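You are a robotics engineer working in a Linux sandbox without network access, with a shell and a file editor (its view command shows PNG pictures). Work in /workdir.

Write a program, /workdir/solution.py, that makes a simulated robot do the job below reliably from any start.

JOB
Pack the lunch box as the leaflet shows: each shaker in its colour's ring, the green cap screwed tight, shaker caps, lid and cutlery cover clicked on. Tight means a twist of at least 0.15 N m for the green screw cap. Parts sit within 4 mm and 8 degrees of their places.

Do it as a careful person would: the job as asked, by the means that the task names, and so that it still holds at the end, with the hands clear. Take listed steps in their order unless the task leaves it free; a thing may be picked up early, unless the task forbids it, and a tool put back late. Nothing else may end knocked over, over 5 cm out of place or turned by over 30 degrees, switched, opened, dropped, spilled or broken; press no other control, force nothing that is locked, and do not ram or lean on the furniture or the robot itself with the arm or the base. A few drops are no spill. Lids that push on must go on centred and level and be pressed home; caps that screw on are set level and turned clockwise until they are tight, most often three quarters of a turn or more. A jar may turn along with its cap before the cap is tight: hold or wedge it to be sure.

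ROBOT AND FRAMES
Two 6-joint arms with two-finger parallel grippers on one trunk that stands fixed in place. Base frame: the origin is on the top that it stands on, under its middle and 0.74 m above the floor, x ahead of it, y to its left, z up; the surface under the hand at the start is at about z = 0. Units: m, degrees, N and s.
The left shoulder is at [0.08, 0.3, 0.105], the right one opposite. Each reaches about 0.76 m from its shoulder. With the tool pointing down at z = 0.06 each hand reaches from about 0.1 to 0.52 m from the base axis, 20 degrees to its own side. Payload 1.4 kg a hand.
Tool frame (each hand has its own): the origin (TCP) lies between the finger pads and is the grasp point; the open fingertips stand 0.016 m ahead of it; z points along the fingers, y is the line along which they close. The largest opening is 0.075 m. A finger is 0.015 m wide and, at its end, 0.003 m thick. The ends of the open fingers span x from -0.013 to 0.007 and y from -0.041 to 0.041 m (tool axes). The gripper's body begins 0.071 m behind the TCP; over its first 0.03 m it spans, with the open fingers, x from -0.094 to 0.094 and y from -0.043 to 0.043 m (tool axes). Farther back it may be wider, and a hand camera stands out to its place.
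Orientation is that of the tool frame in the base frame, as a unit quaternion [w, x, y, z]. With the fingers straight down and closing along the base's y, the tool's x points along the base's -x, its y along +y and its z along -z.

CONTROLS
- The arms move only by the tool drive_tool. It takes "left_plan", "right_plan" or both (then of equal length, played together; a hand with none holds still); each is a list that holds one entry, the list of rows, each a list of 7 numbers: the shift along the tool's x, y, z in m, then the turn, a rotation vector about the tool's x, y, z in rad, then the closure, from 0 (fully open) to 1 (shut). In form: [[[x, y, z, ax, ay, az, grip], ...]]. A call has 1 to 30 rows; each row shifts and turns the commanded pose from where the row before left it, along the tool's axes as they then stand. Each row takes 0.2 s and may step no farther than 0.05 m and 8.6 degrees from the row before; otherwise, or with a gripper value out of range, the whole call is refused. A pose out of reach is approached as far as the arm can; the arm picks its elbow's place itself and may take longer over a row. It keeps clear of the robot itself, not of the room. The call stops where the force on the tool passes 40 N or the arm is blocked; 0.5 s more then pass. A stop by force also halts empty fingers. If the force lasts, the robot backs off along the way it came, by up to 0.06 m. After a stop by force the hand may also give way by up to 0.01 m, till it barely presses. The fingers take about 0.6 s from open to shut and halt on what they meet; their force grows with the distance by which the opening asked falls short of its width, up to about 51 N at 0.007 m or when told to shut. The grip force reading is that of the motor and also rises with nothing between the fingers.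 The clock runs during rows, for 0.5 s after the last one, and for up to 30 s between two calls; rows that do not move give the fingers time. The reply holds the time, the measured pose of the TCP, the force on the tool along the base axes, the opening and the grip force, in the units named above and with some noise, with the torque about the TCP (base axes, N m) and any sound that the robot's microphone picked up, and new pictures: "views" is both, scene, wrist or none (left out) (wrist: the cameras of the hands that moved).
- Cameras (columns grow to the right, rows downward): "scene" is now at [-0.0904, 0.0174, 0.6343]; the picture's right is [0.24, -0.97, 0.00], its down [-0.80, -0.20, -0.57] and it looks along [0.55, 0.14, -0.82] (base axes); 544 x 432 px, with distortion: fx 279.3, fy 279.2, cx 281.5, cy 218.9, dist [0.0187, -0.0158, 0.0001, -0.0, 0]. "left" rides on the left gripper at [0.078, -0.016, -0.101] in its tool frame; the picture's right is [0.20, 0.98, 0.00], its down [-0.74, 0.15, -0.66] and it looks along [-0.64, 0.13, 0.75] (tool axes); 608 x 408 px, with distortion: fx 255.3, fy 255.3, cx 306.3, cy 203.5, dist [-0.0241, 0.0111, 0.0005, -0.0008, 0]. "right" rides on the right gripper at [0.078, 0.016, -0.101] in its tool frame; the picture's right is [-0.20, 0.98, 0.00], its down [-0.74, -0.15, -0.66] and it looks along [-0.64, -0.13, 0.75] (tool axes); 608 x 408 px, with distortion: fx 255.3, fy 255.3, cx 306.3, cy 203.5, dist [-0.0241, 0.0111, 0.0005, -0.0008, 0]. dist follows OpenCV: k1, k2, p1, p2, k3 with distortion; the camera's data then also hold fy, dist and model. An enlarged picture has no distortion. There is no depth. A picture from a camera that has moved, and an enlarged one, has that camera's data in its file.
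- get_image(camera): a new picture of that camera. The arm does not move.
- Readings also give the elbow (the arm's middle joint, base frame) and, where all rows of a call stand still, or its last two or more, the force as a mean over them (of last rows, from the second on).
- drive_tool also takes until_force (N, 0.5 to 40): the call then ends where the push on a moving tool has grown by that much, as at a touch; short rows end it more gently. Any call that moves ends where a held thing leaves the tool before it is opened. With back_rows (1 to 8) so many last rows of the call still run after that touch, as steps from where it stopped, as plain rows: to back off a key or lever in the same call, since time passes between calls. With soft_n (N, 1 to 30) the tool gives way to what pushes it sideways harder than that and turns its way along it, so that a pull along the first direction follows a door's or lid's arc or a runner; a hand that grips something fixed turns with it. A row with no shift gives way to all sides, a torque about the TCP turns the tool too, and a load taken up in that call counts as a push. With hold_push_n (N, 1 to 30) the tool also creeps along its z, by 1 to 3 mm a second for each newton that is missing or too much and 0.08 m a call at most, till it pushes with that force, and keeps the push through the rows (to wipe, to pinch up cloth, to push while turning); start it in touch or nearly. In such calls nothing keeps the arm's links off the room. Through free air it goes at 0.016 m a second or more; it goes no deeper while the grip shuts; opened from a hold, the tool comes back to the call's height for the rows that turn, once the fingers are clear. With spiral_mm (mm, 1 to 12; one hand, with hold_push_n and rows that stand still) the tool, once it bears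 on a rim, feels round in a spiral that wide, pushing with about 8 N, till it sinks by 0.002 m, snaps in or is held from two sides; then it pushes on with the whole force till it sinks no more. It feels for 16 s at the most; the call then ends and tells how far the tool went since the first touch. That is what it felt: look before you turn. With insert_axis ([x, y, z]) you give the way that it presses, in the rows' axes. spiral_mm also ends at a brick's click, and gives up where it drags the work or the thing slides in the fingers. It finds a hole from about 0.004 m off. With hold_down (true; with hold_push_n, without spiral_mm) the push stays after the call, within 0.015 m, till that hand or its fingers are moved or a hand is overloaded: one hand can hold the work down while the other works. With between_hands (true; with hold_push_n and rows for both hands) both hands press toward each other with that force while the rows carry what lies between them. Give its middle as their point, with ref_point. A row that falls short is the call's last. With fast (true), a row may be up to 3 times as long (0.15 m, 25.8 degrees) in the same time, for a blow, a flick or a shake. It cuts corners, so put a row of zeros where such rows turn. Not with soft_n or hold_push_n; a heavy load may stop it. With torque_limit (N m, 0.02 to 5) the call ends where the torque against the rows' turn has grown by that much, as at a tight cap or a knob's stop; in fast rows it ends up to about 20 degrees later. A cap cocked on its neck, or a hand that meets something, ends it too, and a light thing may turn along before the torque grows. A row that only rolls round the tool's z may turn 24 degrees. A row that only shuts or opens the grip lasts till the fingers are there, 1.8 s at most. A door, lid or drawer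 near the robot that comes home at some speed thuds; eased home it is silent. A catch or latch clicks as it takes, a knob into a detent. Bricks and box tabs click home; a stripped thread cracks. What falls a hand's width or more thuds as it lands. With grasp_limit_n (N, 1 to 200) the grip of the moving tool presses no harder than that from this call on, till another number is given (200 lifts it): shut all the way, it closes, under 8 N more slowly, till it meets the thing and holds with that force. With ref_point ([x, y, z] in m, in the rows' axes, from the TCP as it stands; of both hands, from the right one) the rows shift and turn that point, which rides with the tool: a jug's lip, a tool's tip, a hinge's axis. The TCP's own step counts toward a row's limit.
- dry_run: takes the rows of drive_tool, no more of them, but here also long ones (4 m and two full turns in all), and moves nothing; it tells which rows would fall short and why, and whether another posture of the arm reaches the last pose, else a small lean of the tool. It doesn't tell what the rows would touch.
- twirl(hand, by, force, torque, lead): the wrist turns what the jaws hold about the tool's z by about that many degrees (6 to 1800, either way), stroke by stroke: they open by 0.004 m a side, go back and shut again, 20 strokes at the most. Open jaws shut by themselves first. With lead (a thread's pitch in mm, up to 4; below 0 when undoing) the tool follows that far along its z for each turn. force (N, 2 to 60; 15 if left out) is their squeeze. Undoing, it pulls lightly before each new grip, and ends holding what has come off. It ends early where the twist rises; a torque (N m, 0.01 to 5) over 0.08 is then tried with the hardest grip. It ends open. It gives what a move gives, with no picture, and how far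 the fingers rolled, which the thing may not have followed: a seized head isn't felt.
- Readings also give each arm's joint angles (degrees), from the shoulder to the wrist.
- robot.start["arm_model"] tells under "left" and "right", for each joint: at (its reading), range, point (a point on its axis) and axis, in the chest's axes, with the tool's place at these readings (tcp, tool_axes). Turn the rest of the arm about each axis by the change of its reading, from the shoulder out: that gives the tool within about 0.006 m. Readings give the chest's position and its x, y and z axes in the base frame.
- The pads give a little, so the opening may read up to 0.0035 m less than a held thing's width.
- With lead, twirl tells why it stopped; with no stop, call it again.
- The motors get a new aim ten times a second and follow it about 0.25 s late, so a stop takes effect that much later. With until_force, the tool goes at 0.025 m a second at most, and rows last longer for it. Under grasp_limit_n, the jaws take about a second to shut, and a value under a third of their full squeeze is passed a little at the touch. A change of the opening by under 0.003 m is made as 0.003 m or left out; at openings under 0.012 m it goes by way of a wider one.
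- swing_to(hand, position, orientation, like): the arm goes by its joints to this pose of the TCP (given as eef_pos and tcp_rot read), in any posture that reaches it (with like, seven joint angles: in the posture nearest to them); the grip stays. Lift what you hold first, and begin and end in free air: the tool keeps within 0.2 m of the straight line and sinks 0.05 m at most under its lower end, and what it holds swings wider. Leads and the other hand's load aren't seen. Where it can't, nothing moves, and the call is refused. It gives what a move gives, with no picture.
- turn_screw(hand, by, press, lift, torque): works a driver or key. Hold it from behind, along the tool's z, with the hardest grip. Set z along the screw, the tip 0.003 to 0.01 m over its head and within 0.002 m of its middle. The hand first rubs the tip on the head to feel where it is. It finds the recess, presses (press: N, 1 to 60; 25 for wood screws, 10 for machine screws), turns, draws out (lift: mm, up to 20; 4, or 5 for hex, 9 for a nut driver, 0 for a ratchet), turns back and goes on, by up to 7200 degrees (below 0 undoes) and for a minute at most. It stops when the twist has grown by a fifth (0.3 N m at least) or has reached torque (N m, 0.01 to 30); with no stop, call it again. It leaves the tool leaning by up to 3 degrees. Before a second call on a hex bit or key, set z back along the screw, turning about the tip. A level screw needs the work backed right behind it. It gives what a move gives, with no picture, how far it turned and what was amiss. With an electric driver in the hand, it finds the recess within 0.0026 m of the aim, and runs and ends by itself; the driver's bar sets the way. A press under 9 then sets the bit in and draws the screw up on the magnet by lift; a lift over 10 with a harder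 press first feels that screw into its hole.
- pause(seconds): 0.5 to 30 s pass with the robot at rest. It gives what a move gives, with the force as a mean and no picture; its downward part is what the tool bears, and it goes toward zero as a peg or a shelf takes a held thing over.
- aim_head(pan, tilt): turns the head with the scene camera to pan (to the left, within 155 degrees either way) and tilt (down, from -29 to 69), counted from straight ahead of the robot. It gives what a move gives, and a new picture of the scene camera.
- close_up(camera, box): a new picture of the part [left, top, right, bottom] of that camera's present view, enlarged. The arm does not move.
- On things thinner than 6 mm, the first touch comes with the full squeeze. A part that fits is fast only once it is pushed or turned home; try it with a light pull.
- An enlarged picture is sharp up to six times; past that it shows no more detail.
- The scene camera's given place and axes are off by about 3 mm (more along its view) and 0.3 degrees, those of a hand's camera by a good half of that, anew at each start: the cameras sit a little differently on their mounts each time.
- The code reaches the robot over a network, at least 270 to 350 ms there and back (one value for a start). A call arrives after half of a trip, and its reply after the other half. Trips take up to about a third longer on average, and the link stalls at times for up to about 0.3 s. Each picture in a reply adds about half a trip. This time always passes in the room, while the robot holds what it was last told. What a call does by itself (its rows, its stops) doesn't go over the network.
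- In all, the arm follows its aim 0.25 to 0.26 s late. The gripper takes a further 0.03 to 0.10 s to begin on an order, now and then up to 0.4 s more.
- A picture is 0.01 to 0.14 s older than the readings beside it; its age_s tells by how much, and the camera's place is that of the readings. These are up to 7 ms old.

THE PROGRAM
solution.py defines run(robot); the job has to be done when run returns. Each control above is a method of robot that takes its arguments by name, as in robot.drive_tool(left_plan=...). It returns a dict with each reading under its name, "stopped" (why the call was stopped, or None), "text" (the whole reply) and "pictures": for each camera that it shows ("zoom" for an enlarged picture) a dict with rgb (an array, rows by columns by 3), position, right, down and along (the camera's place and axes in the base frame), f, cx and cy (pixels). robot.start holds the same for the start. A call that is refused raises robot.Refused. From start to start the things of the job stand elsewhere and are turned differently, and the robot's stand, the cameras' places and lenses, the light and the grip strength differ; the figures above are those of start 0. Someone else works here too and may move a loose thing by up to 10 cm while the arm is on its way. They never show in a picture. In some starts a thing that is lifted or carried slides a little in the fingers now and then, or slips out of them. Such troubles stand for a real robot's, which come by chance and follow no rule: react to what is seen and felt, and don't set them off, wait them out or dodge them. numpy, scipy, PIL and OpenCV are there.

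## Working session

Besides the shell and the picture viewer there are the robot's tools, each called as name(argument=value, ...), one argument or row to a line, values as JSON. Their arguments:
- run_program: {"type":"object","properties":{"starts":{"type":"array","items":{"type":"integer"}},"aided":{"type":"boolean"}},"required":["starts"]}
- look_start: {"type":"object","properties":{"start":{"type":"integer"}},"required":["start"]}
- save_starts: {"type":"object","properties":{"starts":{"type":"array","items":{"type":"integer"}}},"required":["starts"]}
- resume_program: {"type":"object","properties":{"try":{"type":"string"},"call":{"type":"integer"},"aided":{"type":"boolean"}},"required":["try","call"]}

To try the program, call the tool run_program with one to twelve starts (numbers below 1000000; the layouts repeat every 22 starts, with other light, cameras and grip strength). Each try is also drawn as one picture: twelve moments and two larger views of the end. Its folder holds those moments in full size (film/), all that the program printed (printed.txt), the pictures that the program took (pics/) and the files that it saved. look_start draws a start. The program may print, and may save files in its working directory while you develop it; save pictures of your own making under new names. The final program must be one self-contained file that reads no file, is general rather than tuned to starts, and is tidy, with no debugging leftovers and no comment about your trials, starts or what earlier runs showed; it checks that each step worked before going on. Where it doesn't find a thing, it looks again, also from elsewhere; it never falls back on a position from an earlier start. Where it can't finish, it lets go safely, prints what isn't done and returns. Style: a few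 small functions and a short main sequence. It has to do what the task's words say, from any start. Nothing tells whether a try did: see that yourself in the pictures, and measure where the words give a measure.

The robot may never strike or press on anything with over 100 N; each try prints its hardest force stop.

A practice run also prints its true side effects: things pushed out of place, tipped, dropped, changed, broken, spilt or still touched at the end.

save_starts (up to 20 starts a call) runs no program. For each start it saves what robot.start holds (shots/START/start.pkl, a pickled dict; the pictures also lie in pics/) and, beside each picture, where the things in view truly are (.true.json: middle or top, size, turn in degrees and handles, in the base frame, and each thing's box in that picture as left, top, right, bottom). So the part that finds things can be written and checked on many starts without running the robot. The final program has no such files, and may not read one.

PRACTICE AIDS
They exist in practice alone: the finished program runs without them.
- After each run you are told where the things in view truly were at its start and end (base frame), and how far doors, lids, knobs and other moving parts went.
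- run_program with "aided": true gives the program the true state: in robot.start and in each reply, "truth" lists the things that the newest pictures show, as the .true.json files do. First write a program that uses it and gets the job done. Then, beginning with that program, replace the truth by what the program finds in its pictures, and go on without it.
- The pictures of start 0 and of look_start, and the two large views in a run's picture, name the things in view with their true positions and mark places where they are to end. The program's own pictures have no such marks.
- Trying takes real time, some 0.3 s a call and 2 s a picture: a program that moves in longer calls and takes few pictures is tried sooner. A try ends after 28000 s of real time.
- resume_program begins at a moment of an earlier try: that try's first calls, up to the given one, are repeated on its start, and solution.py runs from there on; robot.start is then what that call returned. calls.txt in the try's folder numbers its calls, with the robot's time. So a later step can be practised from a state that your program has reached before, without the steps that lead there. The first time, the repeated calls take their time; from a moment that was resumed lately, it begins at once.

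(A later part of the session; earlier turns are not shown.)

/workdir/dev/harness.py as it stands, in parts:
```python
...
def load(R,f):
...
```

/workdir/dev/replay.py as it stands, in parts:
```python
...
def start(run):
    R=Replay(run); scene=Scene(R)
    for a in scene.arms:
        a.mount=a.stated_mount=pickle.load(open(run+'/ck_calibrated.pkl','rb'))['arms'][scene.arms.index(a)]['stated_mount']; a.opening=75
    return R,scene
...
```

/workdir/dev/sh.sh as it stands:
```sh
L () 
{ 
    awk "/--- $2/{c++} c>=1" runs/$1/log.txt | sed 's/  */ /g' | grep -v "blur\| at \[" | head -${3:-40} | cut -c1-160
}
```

```bash
cd /workdir; source dev/sh.sh; L 038_start167 "lid" 150 | grep -v "settle" | cut -c1-130 | awk '/--- spoon/{exit} 1'; python3 - <<'E'
import pickle,glob
s=pickle.load(open(glob.glob('/workdir/shots/*/start.pkl')[0],'rb')); print(s['arm_model']['left']['range'])
E
```

```text
--- lid # 745
 locate box 0.81 543 [ 0.6 0.6 -2.2 -0.3 -0.5 -0.4]
 verify frittata 1 1.0 26 [-2. 2. 1.3 -0.3 0.8 -1. ] [ 2. -2.]
 verify frittata 2 0.89 75 [-1.9 1.3 0.3 -0.1 0.6 -0.5] [ 1.9 -1.3]
 verify ice pack 0.99 131 [-1.9 2. 0.6 0.2 0. 0.1] [ 1.9 -2. ]
 verify tomato 1 0.98 61 [ 0.2 0.2 -0. 0.1 0.9 -0. ] [-0.2 -0.2]
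 verify tomato 2 0.97 64 [-0.4 0.3 0.1 -0.2 -0.8 -0. ] [-0.4 0.3]
 verify tomato 3 0.97 61 [-1.1 0.8 0.6 0.2 0.8 -0. ] [ 1.1 -0.8]
 locate box 0.81 781 [ 0.3 -0.3 0.7 -0.1 0.2 -0.3]
 verify frittata 1 0.93 91 [-2.5 1.1 2.4 0.1 0.3 0.1] [ 2.5 -1.1]
 verify frittata 1 0.98 301 [-2.3 1.5 2.3 0.3 -0.2 0. ] [ 2.3 -1.5]

Trouble: the frittata 1 does not sit right
--- frittata 1 # 760
plan frittata 1 10.5 ('left', 12.0) None 6.6 4.4
 locate frittata 1 0.93 93 [-0.6 -0.3 0.1 0. 0.9 0.3]
 locate frittata 1 0.98 302 [ 0.6 0.2 -0. -0. -0.4 -0.3]
 clasp 0.7 41.8 3.8
 grasp frittata 1 [-1.3 -0.6 0.2 0.2 -0.2 0.1] opening 41.8 43 3.8
 in hand frittata 1 0.99 299 [-2.3 0.4 2. -0.2 -2.1 0.3]
 locate box 0.86 659 [-0.1 0. -0.2 -0.1 0.1 -0. ]
 down [ 0.1 -0.2 0.7 0. -0. -0. ] [-0.1 0.2 0.7]
 astray 0.76 0.93 [ 1.2 -0. 0.8] [-0.4 0.1 -0. 0. 0.1 -0. ]
 locate box 0.83 760 [-0.2 -0.2 0. -0. 0.1 0.1]
 verify frittata 1 0.92 90 [-2.2 0.4 1.7 -0. -0.6 0.1] [ 2.2 -0.4]
 TRUE [-80.4 -36.8 4. 90. ] tilt 0 top 34
== checkpoint frittata 1 call 792 t 1676.1 cpu 76
--- lid # 792
 locate box 0.74 546 [ 0.5 0.4 -2.1 -0.2 -0.5 0. ]
 verify frittata 1 1.0 39 [-2.6 1.8 1.5 -0.3 1. -0.7] [ 2.6 -1.8]
 verify frittata 2 0.87 81 [-2. 1.3 0.2 -0.2 0.7 -0.4] [ 2. -1.3]
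 verify ice pack 0.99 131 [-2.2 1.9 0.5 0.3 0.1 0.1] [ 2.2 -1.9]
 verify tomato 1 0.98 61 [ 0.3 0.2 -0. 0.1 0.9 -0. ] [-0.3 -0.2]
 verify tomato 2 0.98 62 [-0.4 0.2 0.2 -0.2 -0.8 -0. ] [-0.4 0.2]
 verify tomato 3 0.97 61 [-1. 0.8 0.6 0.2 0.8 -0. ] [ 1. -0.8]
 locate box 0.84 769 [ 0.5 0.3 -0. -0. 0. -0.1]
 verify frittata 1 0.94 91 [-3. 0.5 2.5 0.2 0.4 0.3] [ 3. -0.5]
 verify frittata 1 0.97 305 [-2.6 0.7 2.4 0.2 -0.1 0.2] [ 2.6 -0.7]

Trouble: the frittata 1 does not sit right
--- frittata 1 # 806
plan frittata 1 9.2 ('left', 12.0) None 5.4 4.4
 locate frittata 1 0.94 91 [-0. 0. -0.3 0.4 0.6 0.3]
 locate frittata 1 0.98 302 [ 0.1 0.2 -0.1 -0.4 -0.3 -0.2]
#819 STOP stopped in row 3 (left hand): the held thing left the tool; the commanded pose is now the measured one
 clasp 0.7 42.5 2.3
 grasp frittata 1 [-0.8 -0.3 -0.2 0.4 -0.2 0.1] opening 42.5 43 2.3
 in hand frittata 1 1.0 300 [-2.3 0.3 1. -0.4 -1.2 0.2]
 locate box 0.86 671 [ 0. -0.3 0.1 -0. 0.1 -0. ]
 down [-0.6 0.9 0.3 0.3 0.2 -0.1] [ 0.6 -0.9 0.3]
 astray 0.71 0.92 [ 2. -1.6 0.8] [-0.8 0.5 -0.3 0.1 -0. 0. ]
 caught [-1.3 1.5 -0.4 0.2 0.3 0. ]
 in hand frittata 1 1.0 299 [-0.1 0. -0.4 0.1 -0.7 0. ]
 locate box 0.87 656 [-0.2 -0.2 -0.4 -0. 0. 0. ]
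#840 STOP stopped in row 2 (left hand): the held thing left the tool; the commanded pose is now the measured one
#843 STOP stopped in row 1 (left hand): the held thing left the tool; the commanded pose is now the measured one
#844 STOP stopped (left hand): the held thing left the tool; the commanded pose is now the measured one
#844 stopped (left hand): the held thing left the tool; the commanded pose is now the measured one
#845 STOP stopped in row 2 (left hand): the held thing left the tool; the commanded pose is now the measured one
#846 STOP stopped (left hand): the held thing left the tool; the commanded pose is now the measured one
#846 stopped (left hand): the held thing left the tool; the commanded pose is now the measured one
#847 STOP stopped in row 2 (left hand): the held thing left the tool; the commanded pose is now the measured one
#850 STOP stopped in row 2 (left hand): the held thing left the tool; the commanded pose is now the measured one
#854 STOP stopped in row 2 (left hand): the held thing left the tool; the commanded pose is now the measured one
 down [-0.8 1.1 1.1 0.1 0.1 0. ] [ 0.2 -1.1 1.1]
 astray 0.72 0.92 [ 1.7 -2.2 0.8] [-0.7 0.6 0.3 0.1 -0. -0. ]
 caught [-1.6 2. 0.4 0.2 0.3 0.1]
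#862 STOP stopped in row 8 (left hand): the held thing left the tool; the commanded pose is now the measured one
 in hand frittata 1 1.0 298 [ 0.1 -0. -0.3 0.1 -0.5 0. ]
 locate box 0.86 662 [ 0. 0.2 -0.1 -0. 0. -0. ]
 down [ 0.1 0.1 1.1 0.2 -0.1 0. ] [-0.7 0.1 1.1]
 astray 0.73 0.88 [ 0.8 -0.7 0.8] [-0.4 0.4 0.3 0.1 -0. 0. ]
 locate box 0.84 758 [-0. 0. 0.3 0. 0. 0. ]
 verify frittata 1 0.92 92 [-1.2 0.8 1.7 0. -0.6 0.1] [ 1.2 -0.8]
 TRUE [-81.3 -37.4 4. 90. ] tilt 0 top 34
== checkpoint frittata 1 call 881 t 1826.1 cpu 78
--- lid # 881
 locate box 0.74 540 [ 0.3 0.2 -1.8 -0.2 -0.5 0.2]
 verify frittata 1 1.0 30 [-1.3 2.2 1.5 -0.4 1.3 -1.4] [ 1.3 -2.2]
 verify frittata 2 0.88 78 [-2. 1.4 0.2 -0.2 0.9 -0.4] [ 2. -1.4]
 verify ice pack 0.99 131 [-2.3 2. 0.5 0.3 0.1 0.1] [ 2.3 -2. ]
 verify tomato 1 0.98 63 [ 0.3 0.2 0. 0.1 0.9 -0. ] [-0.3 -0.2]
 verify tomato 2 1.0 62 [-0.5 0.3 0.1 -0.2 -0.8 -0. ] [-0.5 0.3]
 verify tomato 3 0.97 61 [-0.9 0.7 0.6 0.2 0.8 -0. ] [ 0.9 -0.7]
plan lid 1.3 ('left', -12.0) None 1.2 0.3
 wide box 0.66 0.65 [ 0.9 -0.2 -0.1 0. -0.1 -0. ]
 locate box 0.66 674 [ 0.9 -0.1 -0.1 0. -0.1 -0. ]
 wide lid 0.59 0.78 [ 1.8 -1.2 5.7 0.1 0.2 0.2]
 locate lid 0.78 964 [ 1.8 -1.2 5.7 0.1 0.2 0.2]
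 locate lid 0.84 967 [-0.3 0.1 0.2 0.1 0.2 -0. ]
 grasp lid [-0.3 -0.1 0.4 -0.2 -0. 0. ] opening 55.8 55.5 50.7
 side view 1.98 [ 60. 150. 15. -0. 0. 0.]
 in hand lid 0.75 892 [-1.2 0.3 0.8 -0. 1.4 -0.1]
 locate box 0.71 252 [ 0.2 -0.4 0.1 0.1 -0.1 -0.2]
 press 8 [ 2.7 -1.1 -0.4 -0.2 -0.5 -0.1] 9.9
#926 heard: snap
 press 14 [ 3.8 -0.5 -2.4 -0.1 -0.6 0.1] 13.3
 down [ 3.8 -0.5 -2.4 -0.1 -0.6 0.1] [-3.8 0.5 -2.4]
 TRUE None
== checkpoint lid call 929 t 1936.1 cpu 80
[[-148.0, 173.0], [-88.0, 118.0], [0.0, 0.0], [2.0, 175.0], [-88.0, 88.0], [2.0, 178.0], [-118.0, 118.0]]
```

```bash
cd /workdir; awk '/--- lid/{c++} c>=1' runs/038_start180/log.txt | sed 's/  */ /g' | cut -c1-150 | head -110 | grep -v "settle"
```

```text
--- lid # 607
 locate box 0.76 644 [ 3.1 2.6 -2.7 0.1 0. -0.2]
 verify frittata 1 1.0 105 [-0.6 1.3 0.8 -0.5 0.3 -0.7] [ 0.6 -1.3]
 verify frittata 2 0.97 101 [ 0.1 0.5 0.8 -0.4 0.4 -0.5] [-0.1 -0.5]
 verify ice pack 0.98 128 [ 0.9 1.3 0.2 -0.2 0.6 -0.5] [-0.9 -1.3]
 verify tomato 1 1.0 65 [ 0.2 0.6 0.1 -0.5 0. -0. ] [-0.2 -0.6]
 verify tomato 2 1.0 62 [-0.8 -0.5 0.4 0.4 0.2 0. ] [-0.8 -0.5]
 verify tomato 3 1.0 61 [ 0.5 -0.3 0.3 -0.4 -0. 0. ] [-0.5 0.3]
plan lid 2.8 ('right', 24.0) None 0.0 0.2
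 blur box 1.43
 locate box 0.83 593 [ 0.3 -1.7 -0.4 -0.1 -0. -0.2]
 blur lid 1.58
 locate lid 0.88 989 [-1.1 0.4 2. -0.2 0.2 -0. ]
 locate lid 0.88 973 [-0.3 -0.2 0.3 -0.1 0.1 0.1]
 grasp lid [ 1.3 0.4 1.2 -0.2 0.5 -0.2] opening 55.5 55.5 49.5
 blur box inf
 side view 2.55 [ 91. 15. 15. -0. 0. -40.]
 in hand lid 0.74 911 [-0.6 -0.3 9. -0.4 -2.1 0.1]
 locate box 0.94 153 [-0.4 -1.2 -0.1 -0. -0.1 -0. ]
 press 8 [ 0.1 0.3 1.4 -0.1 0.2 0. ] 11.0
 press 14 [-0.4 0.5 0.2 0.1 0.2 -0. ] 18.6
 press 20 [-1.7 2.5 -2.2 0.4 0.5 -0.1] 23.1
 press 26 [-2.9 3.9 -5.7 0.9 0.8 -0.1] 27.6
 press 31 [-3.9 4.5 -6.4 1.1 0.8 -0.3] 31.8
 press 36 [-3.7 5.1 -7.2 1.2 0.9 -0.1] 34.0
 press 42 [-3.7 5.6 -8.6 1.3 1. -0.1] 38.7
#660 the right tool went since the first touch: [0.0004, 0.0026, -0.0003]
 felt [ 3. -1.2 1.2 -0.2 -1.3 0.2]
 press 8 [ 2.3 -0.7 0.1 -0. -1.2 0.2] 4.7
 press 14 [ 1.4 0.2 -0.6 0.2 -0.9 0.2] 10.9
 press 20 [ 1. 1. -1.3 0.3 -0.7 0.1] 18.1
 press 26 [-0.6 3.8 -5.6 1. -0.3 0.2] 21.3
 press 31 [-0.9 4.5 -7.3 1.4 -0.2 0.2] 26.7
 press 36 [-1. 4.7 -7.9 1.5 -0.1 0.2] 30.1
 press 42 [-0.9 5.4 -8.7 1.7 -0. 0.2] 34.5
 caught [-0.9 5.4 -8.7 1.7 -0. 0.2]
 blur box inf
 side view 2.44 [ 91. 15. 15. -0. 0. -40.]
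 in hand lid 0.71 908 [ 0. -0.1 -1.4 -0.4 -0.1 0.1]
 locate box 0.91 140 [ 0. -1.4 -0. -0. 0. 0. ]
 press 8 [ 0.6 0.1 1.6 0.1 -0.3 0. ] 13.8
 press 14 [ 0.6 1. 0.6 0.2 -0.1 0.1] 17.8
 press 20 [-0.4 2.9 -1.8 0.5 -0.1 -0.1] 22.6
 press 26 [-1.2 4.9 -5.6 1.4 0.1 0. ] 25.8
 press 31 [-1.5 5.9 -6.1 1.6 0.3 -0. ] 29.2
 press 36 [-1.9 6.1 -6.6 1.6 0.4 -0. ] 34.3
#688 STOP stopped in row 1 (right hand): the force on the tool passed its limit at 40 N (the readings are from after the stop); the commanded pose is 
#691 the right tool went since the first touch: [0.0011, 0.0052, -0.0032]
 felt [ 7.5 -1.2 -0.5 0.2 -2.7 -0.1]
 press 8 [ 6.9 -0.9 -1.3 0.2 -2.5 -0.1] 6.1
 press 14 [ 6.3 -0. -2.3 0.5 -2.3 -0.2] 11.2
 press 20 [ 5.2 1.3 -3.5 0.8 -2. -0.2] 17.3
#696 heard: snap
 press 26 [ 4.2 4.4 -8.8 1.8 -1.6 -0.2] 21.9
 down [ 4.2 4.4 -8.8 1.8 -1.6 -0.2] [-4.2 -4.4 -8.8]
 TRUE [-305.9 -47.7 0. -157. ] tilt 0 top 39 stale
== checkpoint lid call 699 t 1551.7 cpu 70
--- spoon # 699
plan spoon 20.9 ('left', 24.0) None 0.7 18.2
 blur spoon 0.74
 locate spoon 0.95 202 [ 2. 0. -1.8 -0. 0.1 0. ]
 locate spoon 0.98 407 [ 0.4 -0. -0.5 0. -0.1 -0. ]
 grasp spoon [-0.3 -0.7 0.4 -0.2 0.1 0.1] opening 9.0 10 37.5
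 blur lid 1.62
 side view 0.81 [ 45. 54. 15. 0. 0. -40.]
 in hand spoon 0.95 208 [-0.3 0.5 -1.3 -0.2 -0.5 0.1]
 locate lid 0.75 935 [-0.9 -1.5 3.2 0.2 -0.2 -0.3]
 down [ 0.6 0.2 0.8 0.3 -0.1 0.1] [0.6 0.2 0.8]
 blur spoon 0.88
 locate lid 0.88 946 [ 0.2 -0.4 -0.3 -0. -0.1 -0.1]
 verify spoon 0.84 155 [ 0.5 -0.9 -0. 0.1 0.1 0. ] [ 0.5 -0.9]
 TRUE [ 2.2 12. 59. -0. ] tilt 0 top 67
== checkpoint spoon call 739 t 1636.5 cpu 72
--- fork # 739
plan fork 20.8 ('right', 24.0) None 0.1 18.2
 blur fork 0.99
 locate fork 0.94 197 [-0.2 1. -0.5 -0. 0.1 -0.1]
 locate fork 0.96 376 [-0.1 0.2 -0.3 -0. 0.4 0. ]
 grasp fork [-0.2 -0.1 -1.1 0.3 -0.2 0. ] opening 8.8 10 37.5
 blur lid 1.54
 side view 0.79 [60. 0. 15. 0. -0. -0.]
 in hand fork 0.91 292 [ 0.8 -0.6 2.6 0.6 0.2 0.2]
 locate lid 0.93 694 [ 0.7 1.6 -3.5 0. 0.2 0.3]
 down [-0.2 0.9 0.2 0.3 0. -0.2] [-0.2 0.9 0.2]
 blur fork 0.98
 locate lid 0.91 850 [-0.9 -0.3 -0.6 -0.1 0.1 0. ]
 verify fork 0.94 166 [ 1. 0. -0. -0.5 1.1 0.4] [1. 0.]
 TRUE [ 3.8 -14.1 59. -0. ] tilt 0 top 67
== checkpoint fork call 774 t 1707.4 cpu 73
--- cover # 774
 locate lid 0.81 1053 [ 4. 3. -0.8 -0.1 -0. -0. ]
 verify spoon 0.92 177 [ 0.6 -1. -0. 1.4 2.3 1.6] [ 0.6 -1. ]
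 verify fork 0.99 119 [ 2.2 -0.3 -0. -0.9 3.8 2.3] [ 2.2 -0.3]
plan cover 9.0 ('left', 0.0) [140. 20. 90.] 0.9 0.0
 blur cover 0.61
 locate cover 0.96 286 [ 1.3 1.1 0.8 -0.1 -0.1 -0.3]
 locate cover 0.95 274 [ 0.1 0.1 -0.2 -0.1 -0.1 0. ]
 grasp cover [ 0.5 1.2 0.9 -0.1 -0.1 0. ] opening 11.1 12 49.2
 in hand cover 0.97 230 [-0.4 -0.3 1. -0.3 -0.1 0.1]
#804 STOP stopped in row 4 (left hand): the held thing left the tool; the commanded pose is now the measured one

Trouble: the left arm was stopped: stopped in row 4 (left hand): the held thing left the tool; the commanded pose is now the measured one
```

```bash
cd /workdir; ls runs/038_start180/fits | awk -F_ '$1>=750 && $1<=776' | tr '\n' ' '; cat src/d_fit.py
```

```text
761_0_lid.jpg 762_1_fork.jpg 762_2_lid.jpg 774_3_lid.jpg 774_4_lid.jpg # ---------------------------------------------------------------- pictures and outline fitting

TINT_AXES = np.float32([[1 / 3, 1 / 3, 1 / 3], [1, -1, 0], [0, -1, 1]])


def tints(rgb):
    """Log brightness, log red over green and log blue over green: light and exposure only add to these."""
    return np.log(np.float32(rgb) + 6) @ TINT_AXES.T


class View:
    """A picture without distortion, with its camera's pose and what of the robot may hide things in it."""

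    def __init__(self, picture):
        self.focal = np.array([picture['f'], picture.get('fy', picture['f'])])
        self.centre = np.array([picture['cx'], picture['cy']])
        self.lens = np.array([[self.focal[0], 0, self.centre[0]], [0, self.focal[1], self.centre[1]], [0, 0, 1]])
        self.rgb = picture['rgb']
        if picture.get('dist') is not None:
            self.rgb = cv2.undistort(self.rgb, self.lens, np.array(picture['dist'], float))
        self.size = np.array(self.rgb.shape[1::-1])
        self.smooth = cv2.GaussianBlur(np.float32(self.rgb), (0, 0), 0.7)
        axes = Rotation.from_matrix(np.c_[picture['right'], picture['down'], picture['along']])
        self.pose = pose(1000 * np.array(picture['position']), axes.as_rotvec(degrees=True))
        self.screens, self._likeness = [], {}

    @cached_property
    def tint(self):
        """The picture's tints less that of the table, which is found as the one that explains most wood and paper."""
        whole = tints(self.smooth)
        ground = self.at_height(np.mgrid[:self.size[1]:8, :self.size[0]:8].transpose(1, 2, 0)[..., ::-1], 0)
        near = norm(ground - (250, 150, 0), axis=2) < 800
        tint = whole[::8, ::8][near | (near.mean() < 0.1)]
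        guesses = np.mgrid[0.02:0.33:0.02, -0.5:-0.19:0.02].reshape(2, -1).T
        bare, paper = (cdist(guesses + offset, tint[:, 1:]) < 0.05 for offset in ((0, 0), (-0.1, 0.19)))
        best = ((bare.sum(1) + 0.8 * paper.sum(1) + 20) * np.exp(-50 * ((guesses - (0.18, -0.33)) ** 2).sum(1))).argmax()
        wood = np.r_[np.median(tint[:, 0]) + 0.3, guesses[best]]
        near = tint[(norm(tint[:, 1:] - wood[1:], axis=1) < 0.06) & (tint[:, 0] > wood[0] - 1)]
        return whole - np.float32(np.median(near, 0) if len(near) > 100 else wood)

    def likeness(self, colour):
        """A picture of how well each pixel matches a colour, from 0 to 100."""
        if colour not in self._likeness:
            tint, spread = np.float32(COLOURS[colour])
            off = cv2.transform(np.square((self.tint - tint) / spread), np.ones((1, 3)))
            self._likeness[colour] = np.int16(100 / (1 + (off / 6) ** 3))
        return self._likeness[colour]

    def shows(self, colour, points):
        """How well the picture matches a colour at rows of points, from 0 to 1; -1 outside the picture."""
        local = cv2.transform(np.float32(points), self.lens @ inv(self.pose)[:3])
        depth = np.maximum(local[..., 2], 1e-3)
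        found = cv2.remap(self.likeness(colour), local[..., 0] / depth, local[..., 1] / depth, cv2.INTER_NEAREST, borderValue=-100)
        return found / np.float32(100)

    @property
    def eye(self):
        return self.pose[:3, 3]

    def pixels(self, points):
        local = carried(inv(self.pose), points)
        return local[..., :2] / np.maximum(local[..., 2:], 1e-3) * self.focal + self.centre

    def rays(self, pixels):
        flat = (np.asarray(pixels, float) - self.centre) / self.focal
        rays = np.concatenate([flat, np.ones_like(flat[..., :1])], -1) @ self.pose[:3, :3].T
        return rays / norm(rays, axis=-1, keepdims=True)

    def at_height(self, pixels, z):
        rays = self.rays(pixels)
        return self.eye + rays * (z - self.eye[2]) / np.minimum(rays[..., 2:], -1e-3)

    def inside(self, pixels, margin=4):
        return ((pixels > margin) & (pixels < self.size - 1 - margin)).all(-1)

    def hidden(self, points):
        ways = np.reshape(points, (-1, 3)) - self.eye
        return cast(self.screens, self.eye, ways / norm(ways, axis=1, keepdims=True))[0] < norm(ways, axis=1)

    def crop(self, points):
        """The box in the picture to enlarge for these points."""
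        pixels = np.clip(self.pixels(points), 0, self.size)
        half = self.size * np.clip((np.ptp(pixels, axis=0) + 24) / self.size, 1 / 6, 1).max() / 2
        middle = np.clip((pixels.min(0) + pixels.max(0)) / 2, half, self.size - half)
        return [int(edge) for edge in np.r_[middle - half, middle + half]]

    def sample(self, pixels):
        pixels = np.float32(pixels)
        return cv2.remap(self.smooth, pixels[..., 0], pixels[..., 1], cv2.INTER_LINEAR, borderMode=cv2.BORDER_REPLICATE)


class Outline:
    """The points on a body's edges that a view should show, and the change of colour expected across each."""

    def __init__(self, view, solids, at, others=(), most=500):
        self.view = view
        points, along = self._edge_points(solids, at, most)
        pixels = view.pixels(carried(at, points))
        across = (view.pixels(carried(at, points + 0.1 * along)) - pixels)[:, ::-1] * (1, -1)
        across /= norm(across, axis=1, keepdims=True) + 1e-9
        depth = norm(carried(at, points) - view.eye, axis=1)
        gap = np.maximum(1.5, 0.4 * view.focal[0] / depth)[:, None]
        rays = view.rays(np.r_[pixels - gap * across, pixels, pixels + gap * across])
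        traced = cast([(solids, at), *others, *view.screens], view.eye, rays)
        reach, colour, normal = (np.array(np.split(part, 3)) for part in traced)
        reach = np.minimum(reach, 1e4)
        seam = (colour[0] == colour[2]) & ((normal[0] * normal[2]).sum(1) > 0.95) & (abs(reach[0] - reach[2]) < 4)
        keep = (reach[1] > depth - 1.5) & ~seam & (colour != 'robot').all(0)
        self.points, self.across, self.origin = points[keep], across[keep], pixels[keep]
        self.change = np.array([np.subtract(COLOURS[b][0], COLOURS[a][0]) for a, b in colour[::2, keep].T]).reshape(-1, 3)
        self.change[:, 0] = np.sign(self.change[:, 0]) * np.maximum(abs(self.change[:, 0]) - 0.7, 0) / 2
        self.coloured = norm(self.change, axis=1) > 0.1

    def _edge_points(self, solids, at, most):
        view, eye = self.view, carried(inv(at), self.view.eye)
        start, end, first, second = np.concatenate([solid.edges for solid in solids]).transpose(1, 0, 2)
        horizon = ((start - eye) * first).sum(1) * ((start - eye) * second).sum(1) < 0
        keep = horizon | ((first * second).sum(1) < 0.8)
        start, way = start[keep], (end - start)[keep]
        length = np.r_[0, norm(way, axis=1).cumsum()]
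        mark = np.linspace(0, length[-1], 8 * most + 2)[1:-1]
        edge = np.searchsorted(length, mark) - 1
        along = way[edge] / norm(way[edge], axis=1, keepdims=True)
        points = start[edge] + along * (mark - length[edge])[:, None]
        shown = np.flatnonzero(view.inside(view.pixels(carried(at, points))))
        apart = 2.5 * norm(eye) / view.focal[0] / (mark[1] - mark[0])
        shown = shown[::int(max(len(shown) / most, apart, 0.5) + 0.5)]
        return points[shown], along[shown]

    def search(self, span):
        """Looks across each edge point. Gives the offsets (pixels) and strengths of the likely edges there."""
        pitch = max(1.0, span / 16)
        steps = np.arange(-np.ceil(span / pitch) - 4, np.ceil(span / pitch) + 5) * pitch
        line = self.origin[:, None] + steps[:, None] * self.across[:, None]
        side = self.across[:, None, ::-1] * (1.2, -1.2)
        colours = (self.view.sample(line) + self.view.sample(line + side) + self.view.sample(line - side)) / 3
        profile = tints(colours)
        slope, contrast = (norm(values[:, 4:-2] - values[:, 2:-4], axis=2) for values in (colours, profile))
        before, peak, after = slope[:, :-2], slope[:, 1:-1], slope[:, 2:]
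        offset = steps[4:-4] + pitch * np.clip((after - before) / (2 * (2 * peak - before - after) + 1e-6), -0.5, 0.5)
        strength = ((peak >= before) & (peak > after)) * (1 - 1 / (1 + (contrast[:, 1:-1] / 0.07) ** 2))
        step = (profile[:, 6:-2] + profile[:, 7:-1] - profile[:, 2:-6] - profile[:, 1:-7]) / 2
        match = np.einsum('psc,pc->ps', step, self.change) / ((self.change ** 2).sum(1, keepdims=True) + 1e-6)
        return offset, strength * np.where(self.coloured[:, None], np.clip(2.5 * match - 0.2, 0.03, 1), 0.5)

    def misses(self, at):
        """How far each point lies across its edge from where the search began, and how that goes with the pose."""
        tried = [at] + [at @ pose(d[:3], d[3:]) for d in 0.01 * np.eye(6)]
        across = ((self.view.pixels([carried(t, self.points) for t in tried]) - self.origin) * self.across).sum(2)
        return across[0], (across[1:] - across[0]).T / 0.01


class Fit:
    """Fits a body's pose to its edges in some views.

    `loose` says how far the body may have shifted and turned from the guess, about the pose `pivot` if one is
    given, and `span` how far to look for edges. `score` is the share of colour edges that the pictures bear out,
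    `doubt` what is left uncertain."""

    def __init__(self, views, solids, guess, loose, span, others=(), pivot=None, most=500):
        self.guess, self.pose = guess, guess
        self.score, self.count, self.doubt = 0.0, 0, np.maximum(loose, 1e-3)
        lever = np.eye(4) if pivot is None else inv(pivot) @ guess
        seen = np.array([twist(lever @ pose(d[:3], d[3:]) @ inv(lever)) for d in 0.01 * np.eye(6)]) / 0.01 / self.doubt
        self.prior = seen @ seen.T
        for wide in (span, span / 2.5, span / 8):
            self.outlines = [Outline(view, solids, self.pose, others, most) for view in views]
            self.outlines = [outline for outline in self.outlines if len(outline.points) > 5]
            if not self.outlines:
                return
            scales = [self._scale(outline) for outline in self.outlines]
            found = [outline.search(max(wide * s, 4)) for outline, s in zip(self.outlines, scales)]
            for window in wide * np.array([0.6, 0.4, 0.28, 0.2]):
                self._step(found, scales, window, wide == span)
        self._rate(found, scales)

    def _scale(self, outline):
        """Pixels to the millimetre."""
        return outline.view.focal[0] / np.median(norm(carried(self.pose, outline.points) - outline.view.eye, axis=1))

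    def _step(self, found, scales, within, coarse):
        weight = self.prior
        pull = -weight @ twist(inv(self.guess) @ self.pose)
        for outline, (offset, strength), scale in zip(self.outlines, found, scales):
            now, slope = outline.misses(self.pose)
            miss, window = offset - now[:, None], max(within * scale, 0.9)
            belief = strength * np.exp(-0.5 * (miss / window) ** 2)
            belief *= np.where(outline.coloured, 1, 0.3 if coarse else 1)[:, None] / (belief.sum(1, keepdims=True) + 0.15)
            trust = min(30 / len(now), 1) / max(min(window, 2.5), 0.25 * scale) ** 2
            weight = weight + trust * slope.T @ (slope * belief.sum(1, keepdims=True))
            pull = pull + trust * slope.T @ (belief * miss).sum(1)
        step = np.linalg.solve(weight, pull)
        self.pose, self.doubt = self.pose @ pose(step[:3], step[3:]), np.sqrt(np.diag(inv(weight)))

    def _rate(self, found, scales):
        borne, coloured = [], []
        for outline, (offset, strength), scale in zip(self.outlines, found, scales):
            close = abs(offset - outline.misses(self.pose)[0][:, None]) < max(1.3, 0.7 * scale)
            borne.append(np.minimum((strength * close).max(1) / 0.4, 1))
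            coloured.append(outline.coloured)
        borne, coloured = np.concatenate(borne), np.concatenate(coloured)
        self.count = len(borne)
        self.score = np.average(borne, weights=np.where(coloured, 1, 0.15))
```

```bash
cd /workdir; python3 - <<'E'
import cv2,numpy as np
a=[cv2.imread('runs/038_start180/fits/%s.jpg'%n) for n in('762_2_lid','774_3_lid')]
h=max(x.shape[0] for x in a)
print([x.shape for x in a])
cv2.imwrite('tmp/a.png',np.hstack([cv2.copyMakeBorder(x,0,h-x.shape[0],0,4,0) for x in a]))
E
```

```text
[(491, 806, 3), (474, 924, 3)]
```

View /workdir/tmp/a.png

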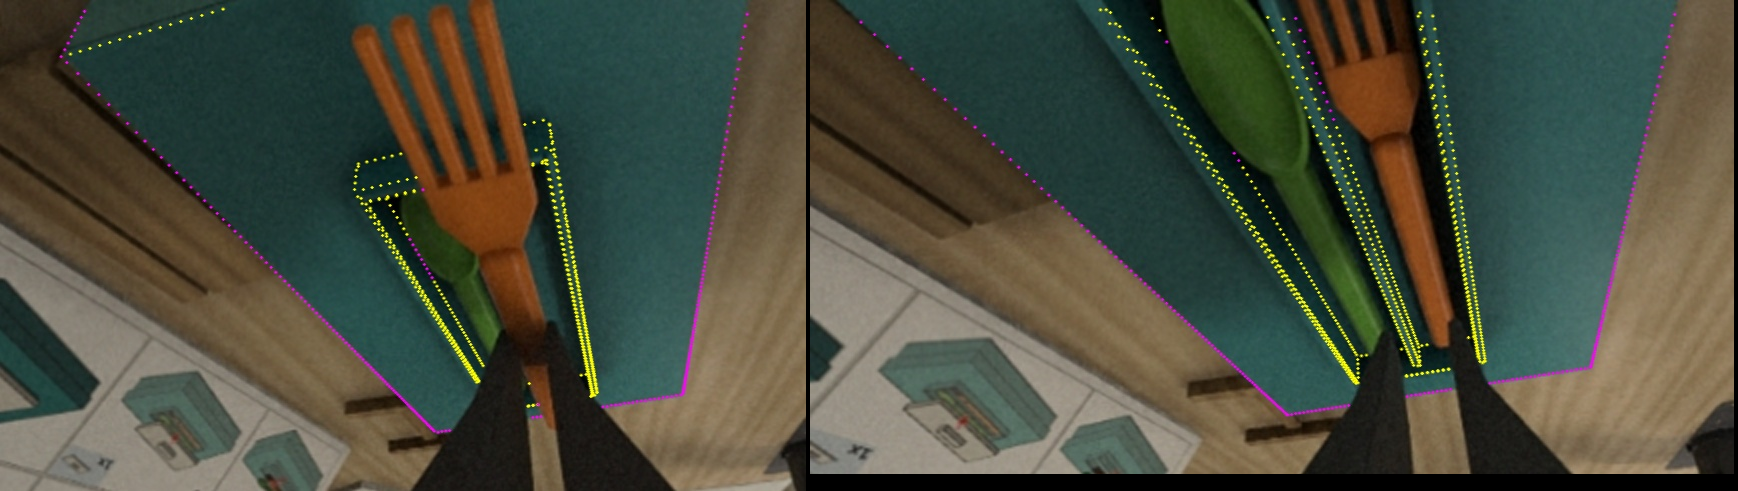

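```bash
cd /workdir; ls runs/038_start180/pics | awk -F_ '$1>=755 && $1<=780' | grep png | tr '\n' ' '; cat dev/lib.py | head -60; cat src/j_calibrate.py
```

```text
759_left.png 761_zoom.png 774_left.png 775_zoom.png import glob,os
os.environ.setdefault('OMP_NUM_THREADS','1'); os.environ.setdefault('OPENBLAS_NUM_THREADS','1')
for _f in sorted(glob.glob(os.environ.get('SRC','/workdir/src')+'/*.py')): exec(compile(open(_f).read(),_f,'exec'))
note=print
import pickle,time,json
from mont import mont,plot
np.set_printoptions(precision=2,suppress=True,linewidth=170)
def draw(view,items,s=2,crop=None):
    im=cv2.resize(view.rgb,None,fx=s,fy=s,interpolation=cv2.INTER_CUBIC); allp=[]
    for k,(solids,at) in enumerate(items):
        o=Outline(view,solids,at,[it for j,it in enumerate(items) if j!=k],most=900)
        for p,c in zip(view.pixels(carried(at,o.points)),o.coloured):
            cv2.circle(im,(int((p[0]*s+(s-1)/2)*16),int((p[1]*s+(s-1)/2)*16)),14,(255,0,255) if c else (255,255,0),-1,cv2.LINE_AA,4); allp.append(p*s)
    if crop and allp:
        lo=np.maximum(np.min(allp,0)-crop,0).astype(int); hi=(np.max(allp,0)+crop).astype(int); im=im[lo[1]:hi[1],lo[0]:hi[0]]
    return im
def truth_pose(t): return pose(np.r_[1000*np.array(t['centre'][:2]),1000*t['foot_top_z'][0]],(0,0,t['yaw']))
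def reading(r,h):
    q=r[h+'_tcp_rot']; return pose(1000*np.array(r[h+'_eef_pos']),Rotation.from_quat([q[1],q[2],q[3],q[0]]).as_rotvec(degrees=True))
def load_pic(f):
    p=json.load(open(f[:-4]+'.json')); p['rgb']=cv2.imread(f)[:,:,::-1].copy(); return p
def ortho(views,z=10,x=(-150,750),y=(-650,1000),s=2):
    X,Y=np.meshgrid(np.arange(x[1],x[0],-s),np.arange(y[1],y[0],-s),indexing='ij'); P=np.stack([X,Y,np.full(X.shape,z)],-1)
    out=np.zeros(X.shape+(3,),np.uint8); best=np.zeros(X.shape)
    for v in views:
        uv=v.pixels(P); w=np.minimum(uv,v.size-uv).min(-1); im=cv2.remap(v.rgb,*np.float32(uv).transpose(2,0,1),cv2.INTER_LINEAR)
        m=w>best; out[m]=im[m]; best[m]=w[m]
    return out
# ---------------------------------------------------------------- calibrating the arms

def in_sight(view, part, within=420):
    """Whether a view shows a part's middle from near by."""
    middle = part.pose[:3, 3] + (0, 0, part.kind.height / 2)
    return norm(middle - view.eye) < within and view.inside(view.pixels(middle), 15) and not view.hidden(middle)[0]


def viewpoints(scene, arm, landmarks, count):
    """Some tool poses, as unlike as can be, that are well clear of everything and have many landmarks in sight."""
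    chance = np.random.default_rng(0)
    places = np.array([part.pose[:3, 3] for part in landmarks])
    worth = np.array([3 if part.kind.radius > 60 else 1 for part in landmarks])
    points, margins = hand_points(arm.hand, WIDEST)
    found = []
    for joints in chance.uniform((-80, -10, 25, 35, 65, -100), (110, 70, 135, 85, 115, 100), (3000, 6)):
        tool = arm.tool(joints)
        local = carried(inv(tool @ arm.mount), places)
        seen = (abs(local[:, :2]) < local[:, 2:] * (1.0, 0.65)).all(1) & (norm(local, axis=1) < 380)
        if 95 < tool[2, 3] < 170 and lean(tool @ DOWN) < 40 and scene.beyond(tool[:3, 3]) < 30 and seen.sum() > 1 and crowding(joints, WIDEST) > 25:
            found.append((seen @ worth, joints, tool))
    gaps = room(scene, [tool for _, _, tool in found], points, margins + 20)
    found = [item for item, gap in zip(found, gaps) if gap > 19]
    chosen = [max(found, key=lambda item: item[0])]
    while len(chosen) < count:
        chosen.append(max(found, key=lambda item: min(item[0], 5) * min(norm((item[1] - other[1]) / (2, 1, 1.5, 1.5, 1, 3)) for other in chosen)))
    return [tool for _, _, tool in sorted(chosen, key=lambda item: item[1][0])]


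def marks(view, part, at):
    """The points of a part that its fit pins down in a view, and their pixels: the middle, or the ends of a big one."""
    points = part.kind.solids[0].middle[None]
    if part.kind.radius > 60:
        points = Outline(view, part.kind.solids, at, most=100).points
        points = points[np.unique((points[:, :2] @ [[1, 1, -1, -1], [1, -1, 1, -1]]).argmax(0))] if len(points) else points
    return [(view, part, point, pixel) for point, pixel in zip(points, view.pixels(carried(at, points)))]


def damped(miss, tolerance):
    """A miss that counts for less and less beyond a tolerance."""
    return np.sign(miss) * tolerance * np.sqrt(np.log1p((miss / tolerance) ** 2))


def adjust(arm, sightings):
    """Finds the arm's errors and the landmarks' places that best explain the sightings. Gives the typical miss."""
    views, parts = (list(dict.fromkeys(item[k] for item in sightings)) for k in (0, 1))
    of_view, of_part = ([among.index(item[k]) for item in sightings] for k, among in enumerate((views, parts)))
    points = np.array([part.pose[:3, :3] @ point for _, part, point, _ in sightings])
    places = np.array([part.pose[:3, 3] for part in parts])
    slopes = np.array([(pixel - view.centre) / view.focal for view, _, _, pixel in sightings])
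    spread = np.r_[ERROR_SPREAD, np.ravel([(part.doubt, part.doubt, 3 if part.kind.soft else 0.2, 2) for part in parts])]
    sideways = np.r_[np.zeros(len(ERROR_SPREAD)), (1, 1, 0, 1) * len(parts)] > 0

    @lru_cache
    def cameras(errors):
        return inv([arm.camera(view.joints, np.array(errors)) for view in views])[of_view]

    def misses(scaled, tolerance):
        errors, moves = np.split(scaled * spread, [len(ERROR_SPREAD)])
        moves = moves.reshape(-1, 4)
        turned = Rotation.from_euler('z', moves[of_part, 3], degrees=True).apply(points)
        placed = np.c_[turned + (places + moves[:, :3])[of_part], np.ones(len(points))]
        local = np.einsum('nij,nj->ni', cameras(tuple(USUAL_ERRORS + errors)), placed)
        seen = damped((local[:, :2] / local[:, 2:3] - slopes).ravel() / 0.0025, tolerance)
        return np.r_[seen, np.where(sideways, damped(scaled, tolerance), scaled)]

    scaled = np.zeros(len(spread))
    for tolerance in (12, 2):
        scaled = least_squares(misses, scaled, args=(tolerance,), max_nfev=20).x
    errors, moves = np.split(scaled * spread, [len(ERROR_SPREAD)])
    arm.errors = USUAL_ERRORS + errors
    for view in views:
        arm.place(view)
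    return {part: shift(*move[:3]) @ part.pose @ turn(z=move[3]) for part, move in zip(parts, moves.reshape(-1, 4))}, np.median(abs(misses(scaled, 12)[:2 * len(points)]))


def find_fingers(arm, views):
    """Finds where the camera sits on the hand, from the open fingertips in its pictures."""
    views = [copy(view) for view in views]
    for view in views:
        view.pose, view.screens = arm.stated_mount, []
    fit = Fit(views, FINGERTIPS, np.eye(4), (2, 2, 2.5, 0, 0, 0), 5, most=300)
    note(arm.hand, 'fingers', round(fit.score, 2), twist(fit.pose)[:3].round(1))
    arm.mount = inv(fit.pose) @ arm.stated_mount


def calibrate(scene, arm):
    """Looks at the things from many sides, and finds the errors of the arm that make all the pictures agree."""
    landmarks = [part for part in scene.parts.values() if part.known and part.kind.holds and 'divider' not in part.name]
    views = []
    for tool in viewpoints(scene, arm, landmarks, 12):
        with suppress(Trouble):
            travel(scene, arm, tool)
            views.append(arm.look())
    find_fingers(arm, views[::2])
    pairs = [(view, part) for view in map(arm.place, views) for part in landmarks if in_sight(view, part)]
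    found = [(view, part, pick_out(scene, part, [view], 0, part.pose[:2, 3], 45)) for view, part in pairs]
    poses, miss = adjust(arm, [mark for view, part, at in found if at is not None for mark in marks(view, part, at)])
    for span in (6, 2.5):
        sightings = []
        for view, part in pairs:
            loose = (span, span, span, 1, 1, 1) if part.kind.radius > 60 else (span, span, 1, 0, 0, 2)
            fit = Fit([view], part.kind.solids, poses.get(part, part.pose), loose, span, scene.bodies(part), most=250)
            if fit.score > 0.55:
                sightings += marks(view, part, fit.pose)
        poses, miss = adjust(arm, sightings)
        note(arm.hand, len(sightings), round(miss, 2), arm.errors.round(2))
    for part, at in poses.items():
        part.put(at)
        if len({view for view, seen, _, _ in sightings if seen is part}) > 2:
            part.doubt = 1.5
    orient(scene, views)
```

```bash
cd /workdir; ls runs/038_start180/pics | grep png | tail -28 | tr '\n' ' '; echo; grep "get_image\|close_up\|aim_head" runs/038_start180/calls.txt | tail -28 | awk '{printf "%s:%s ",$1,$4}'; cat dev/pic.py
```

```text
884_scene.png 885_zoom.png 886_zoom.png 891_scene.png 892_zoom.png 893_zoom.png 894_scene.png 895_zoom.png 896_zoom.png 897_scene.png 898_zoom.png 899_zoom.png 900_scene.png 901_zoom.png 902_zoom.png 903_scene.png 904_zoom.png 905_zoom.png 906_scene.png 907_zoom.png 908_zoom.png 913_scene.png 914_zoom.png 922_right.png 924_right.png 926_right.png 937_right.png 938_right.png 
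828:aim_head 829:close_up 830:close_up 835:aim_head 836:close_up 837:close_up 838:aim_head 839:close_up 840:close_up 841:aim_head 842:close_up 843:close_up 844:aim_head 845:close_up 846:close_up 847:aim_head 848:close_up 849:close_up 850:aim_head 851:close_up 852:close_up 857:aim_head 858:close_up 866:get_image 868:get_image 870:get_image 881:get_image 882:get_image """pic.py RUN call...: the pictures taken at (or first after) these calls, side by side in tmp/a.png."""
import sys,pickle,glob,os; sys.path.insert(0,'/workdir/dev')
from mont import mont
run='/workdir/runs/'+sys.argv[1]; L=pickle.load(open(run+'/log.pkl','rb'))
P=[c for c in L if c[1] in('get_image','close_up','aim_head')]
F=sorted(glob.glob(run+'/pics/*.png'),key=lambda f:int(os.path.basename(f).split('_')[0]))[-len(P):]
K=[[i for i,c in enumerate(P) if c[0]>=int(n)][0] for n in sys.argv[2:]]
mont([F[k] for k in K],'/workdir/tmp/a.png',min(len(K),3),0.85,[P[k][0] for k in K])
```

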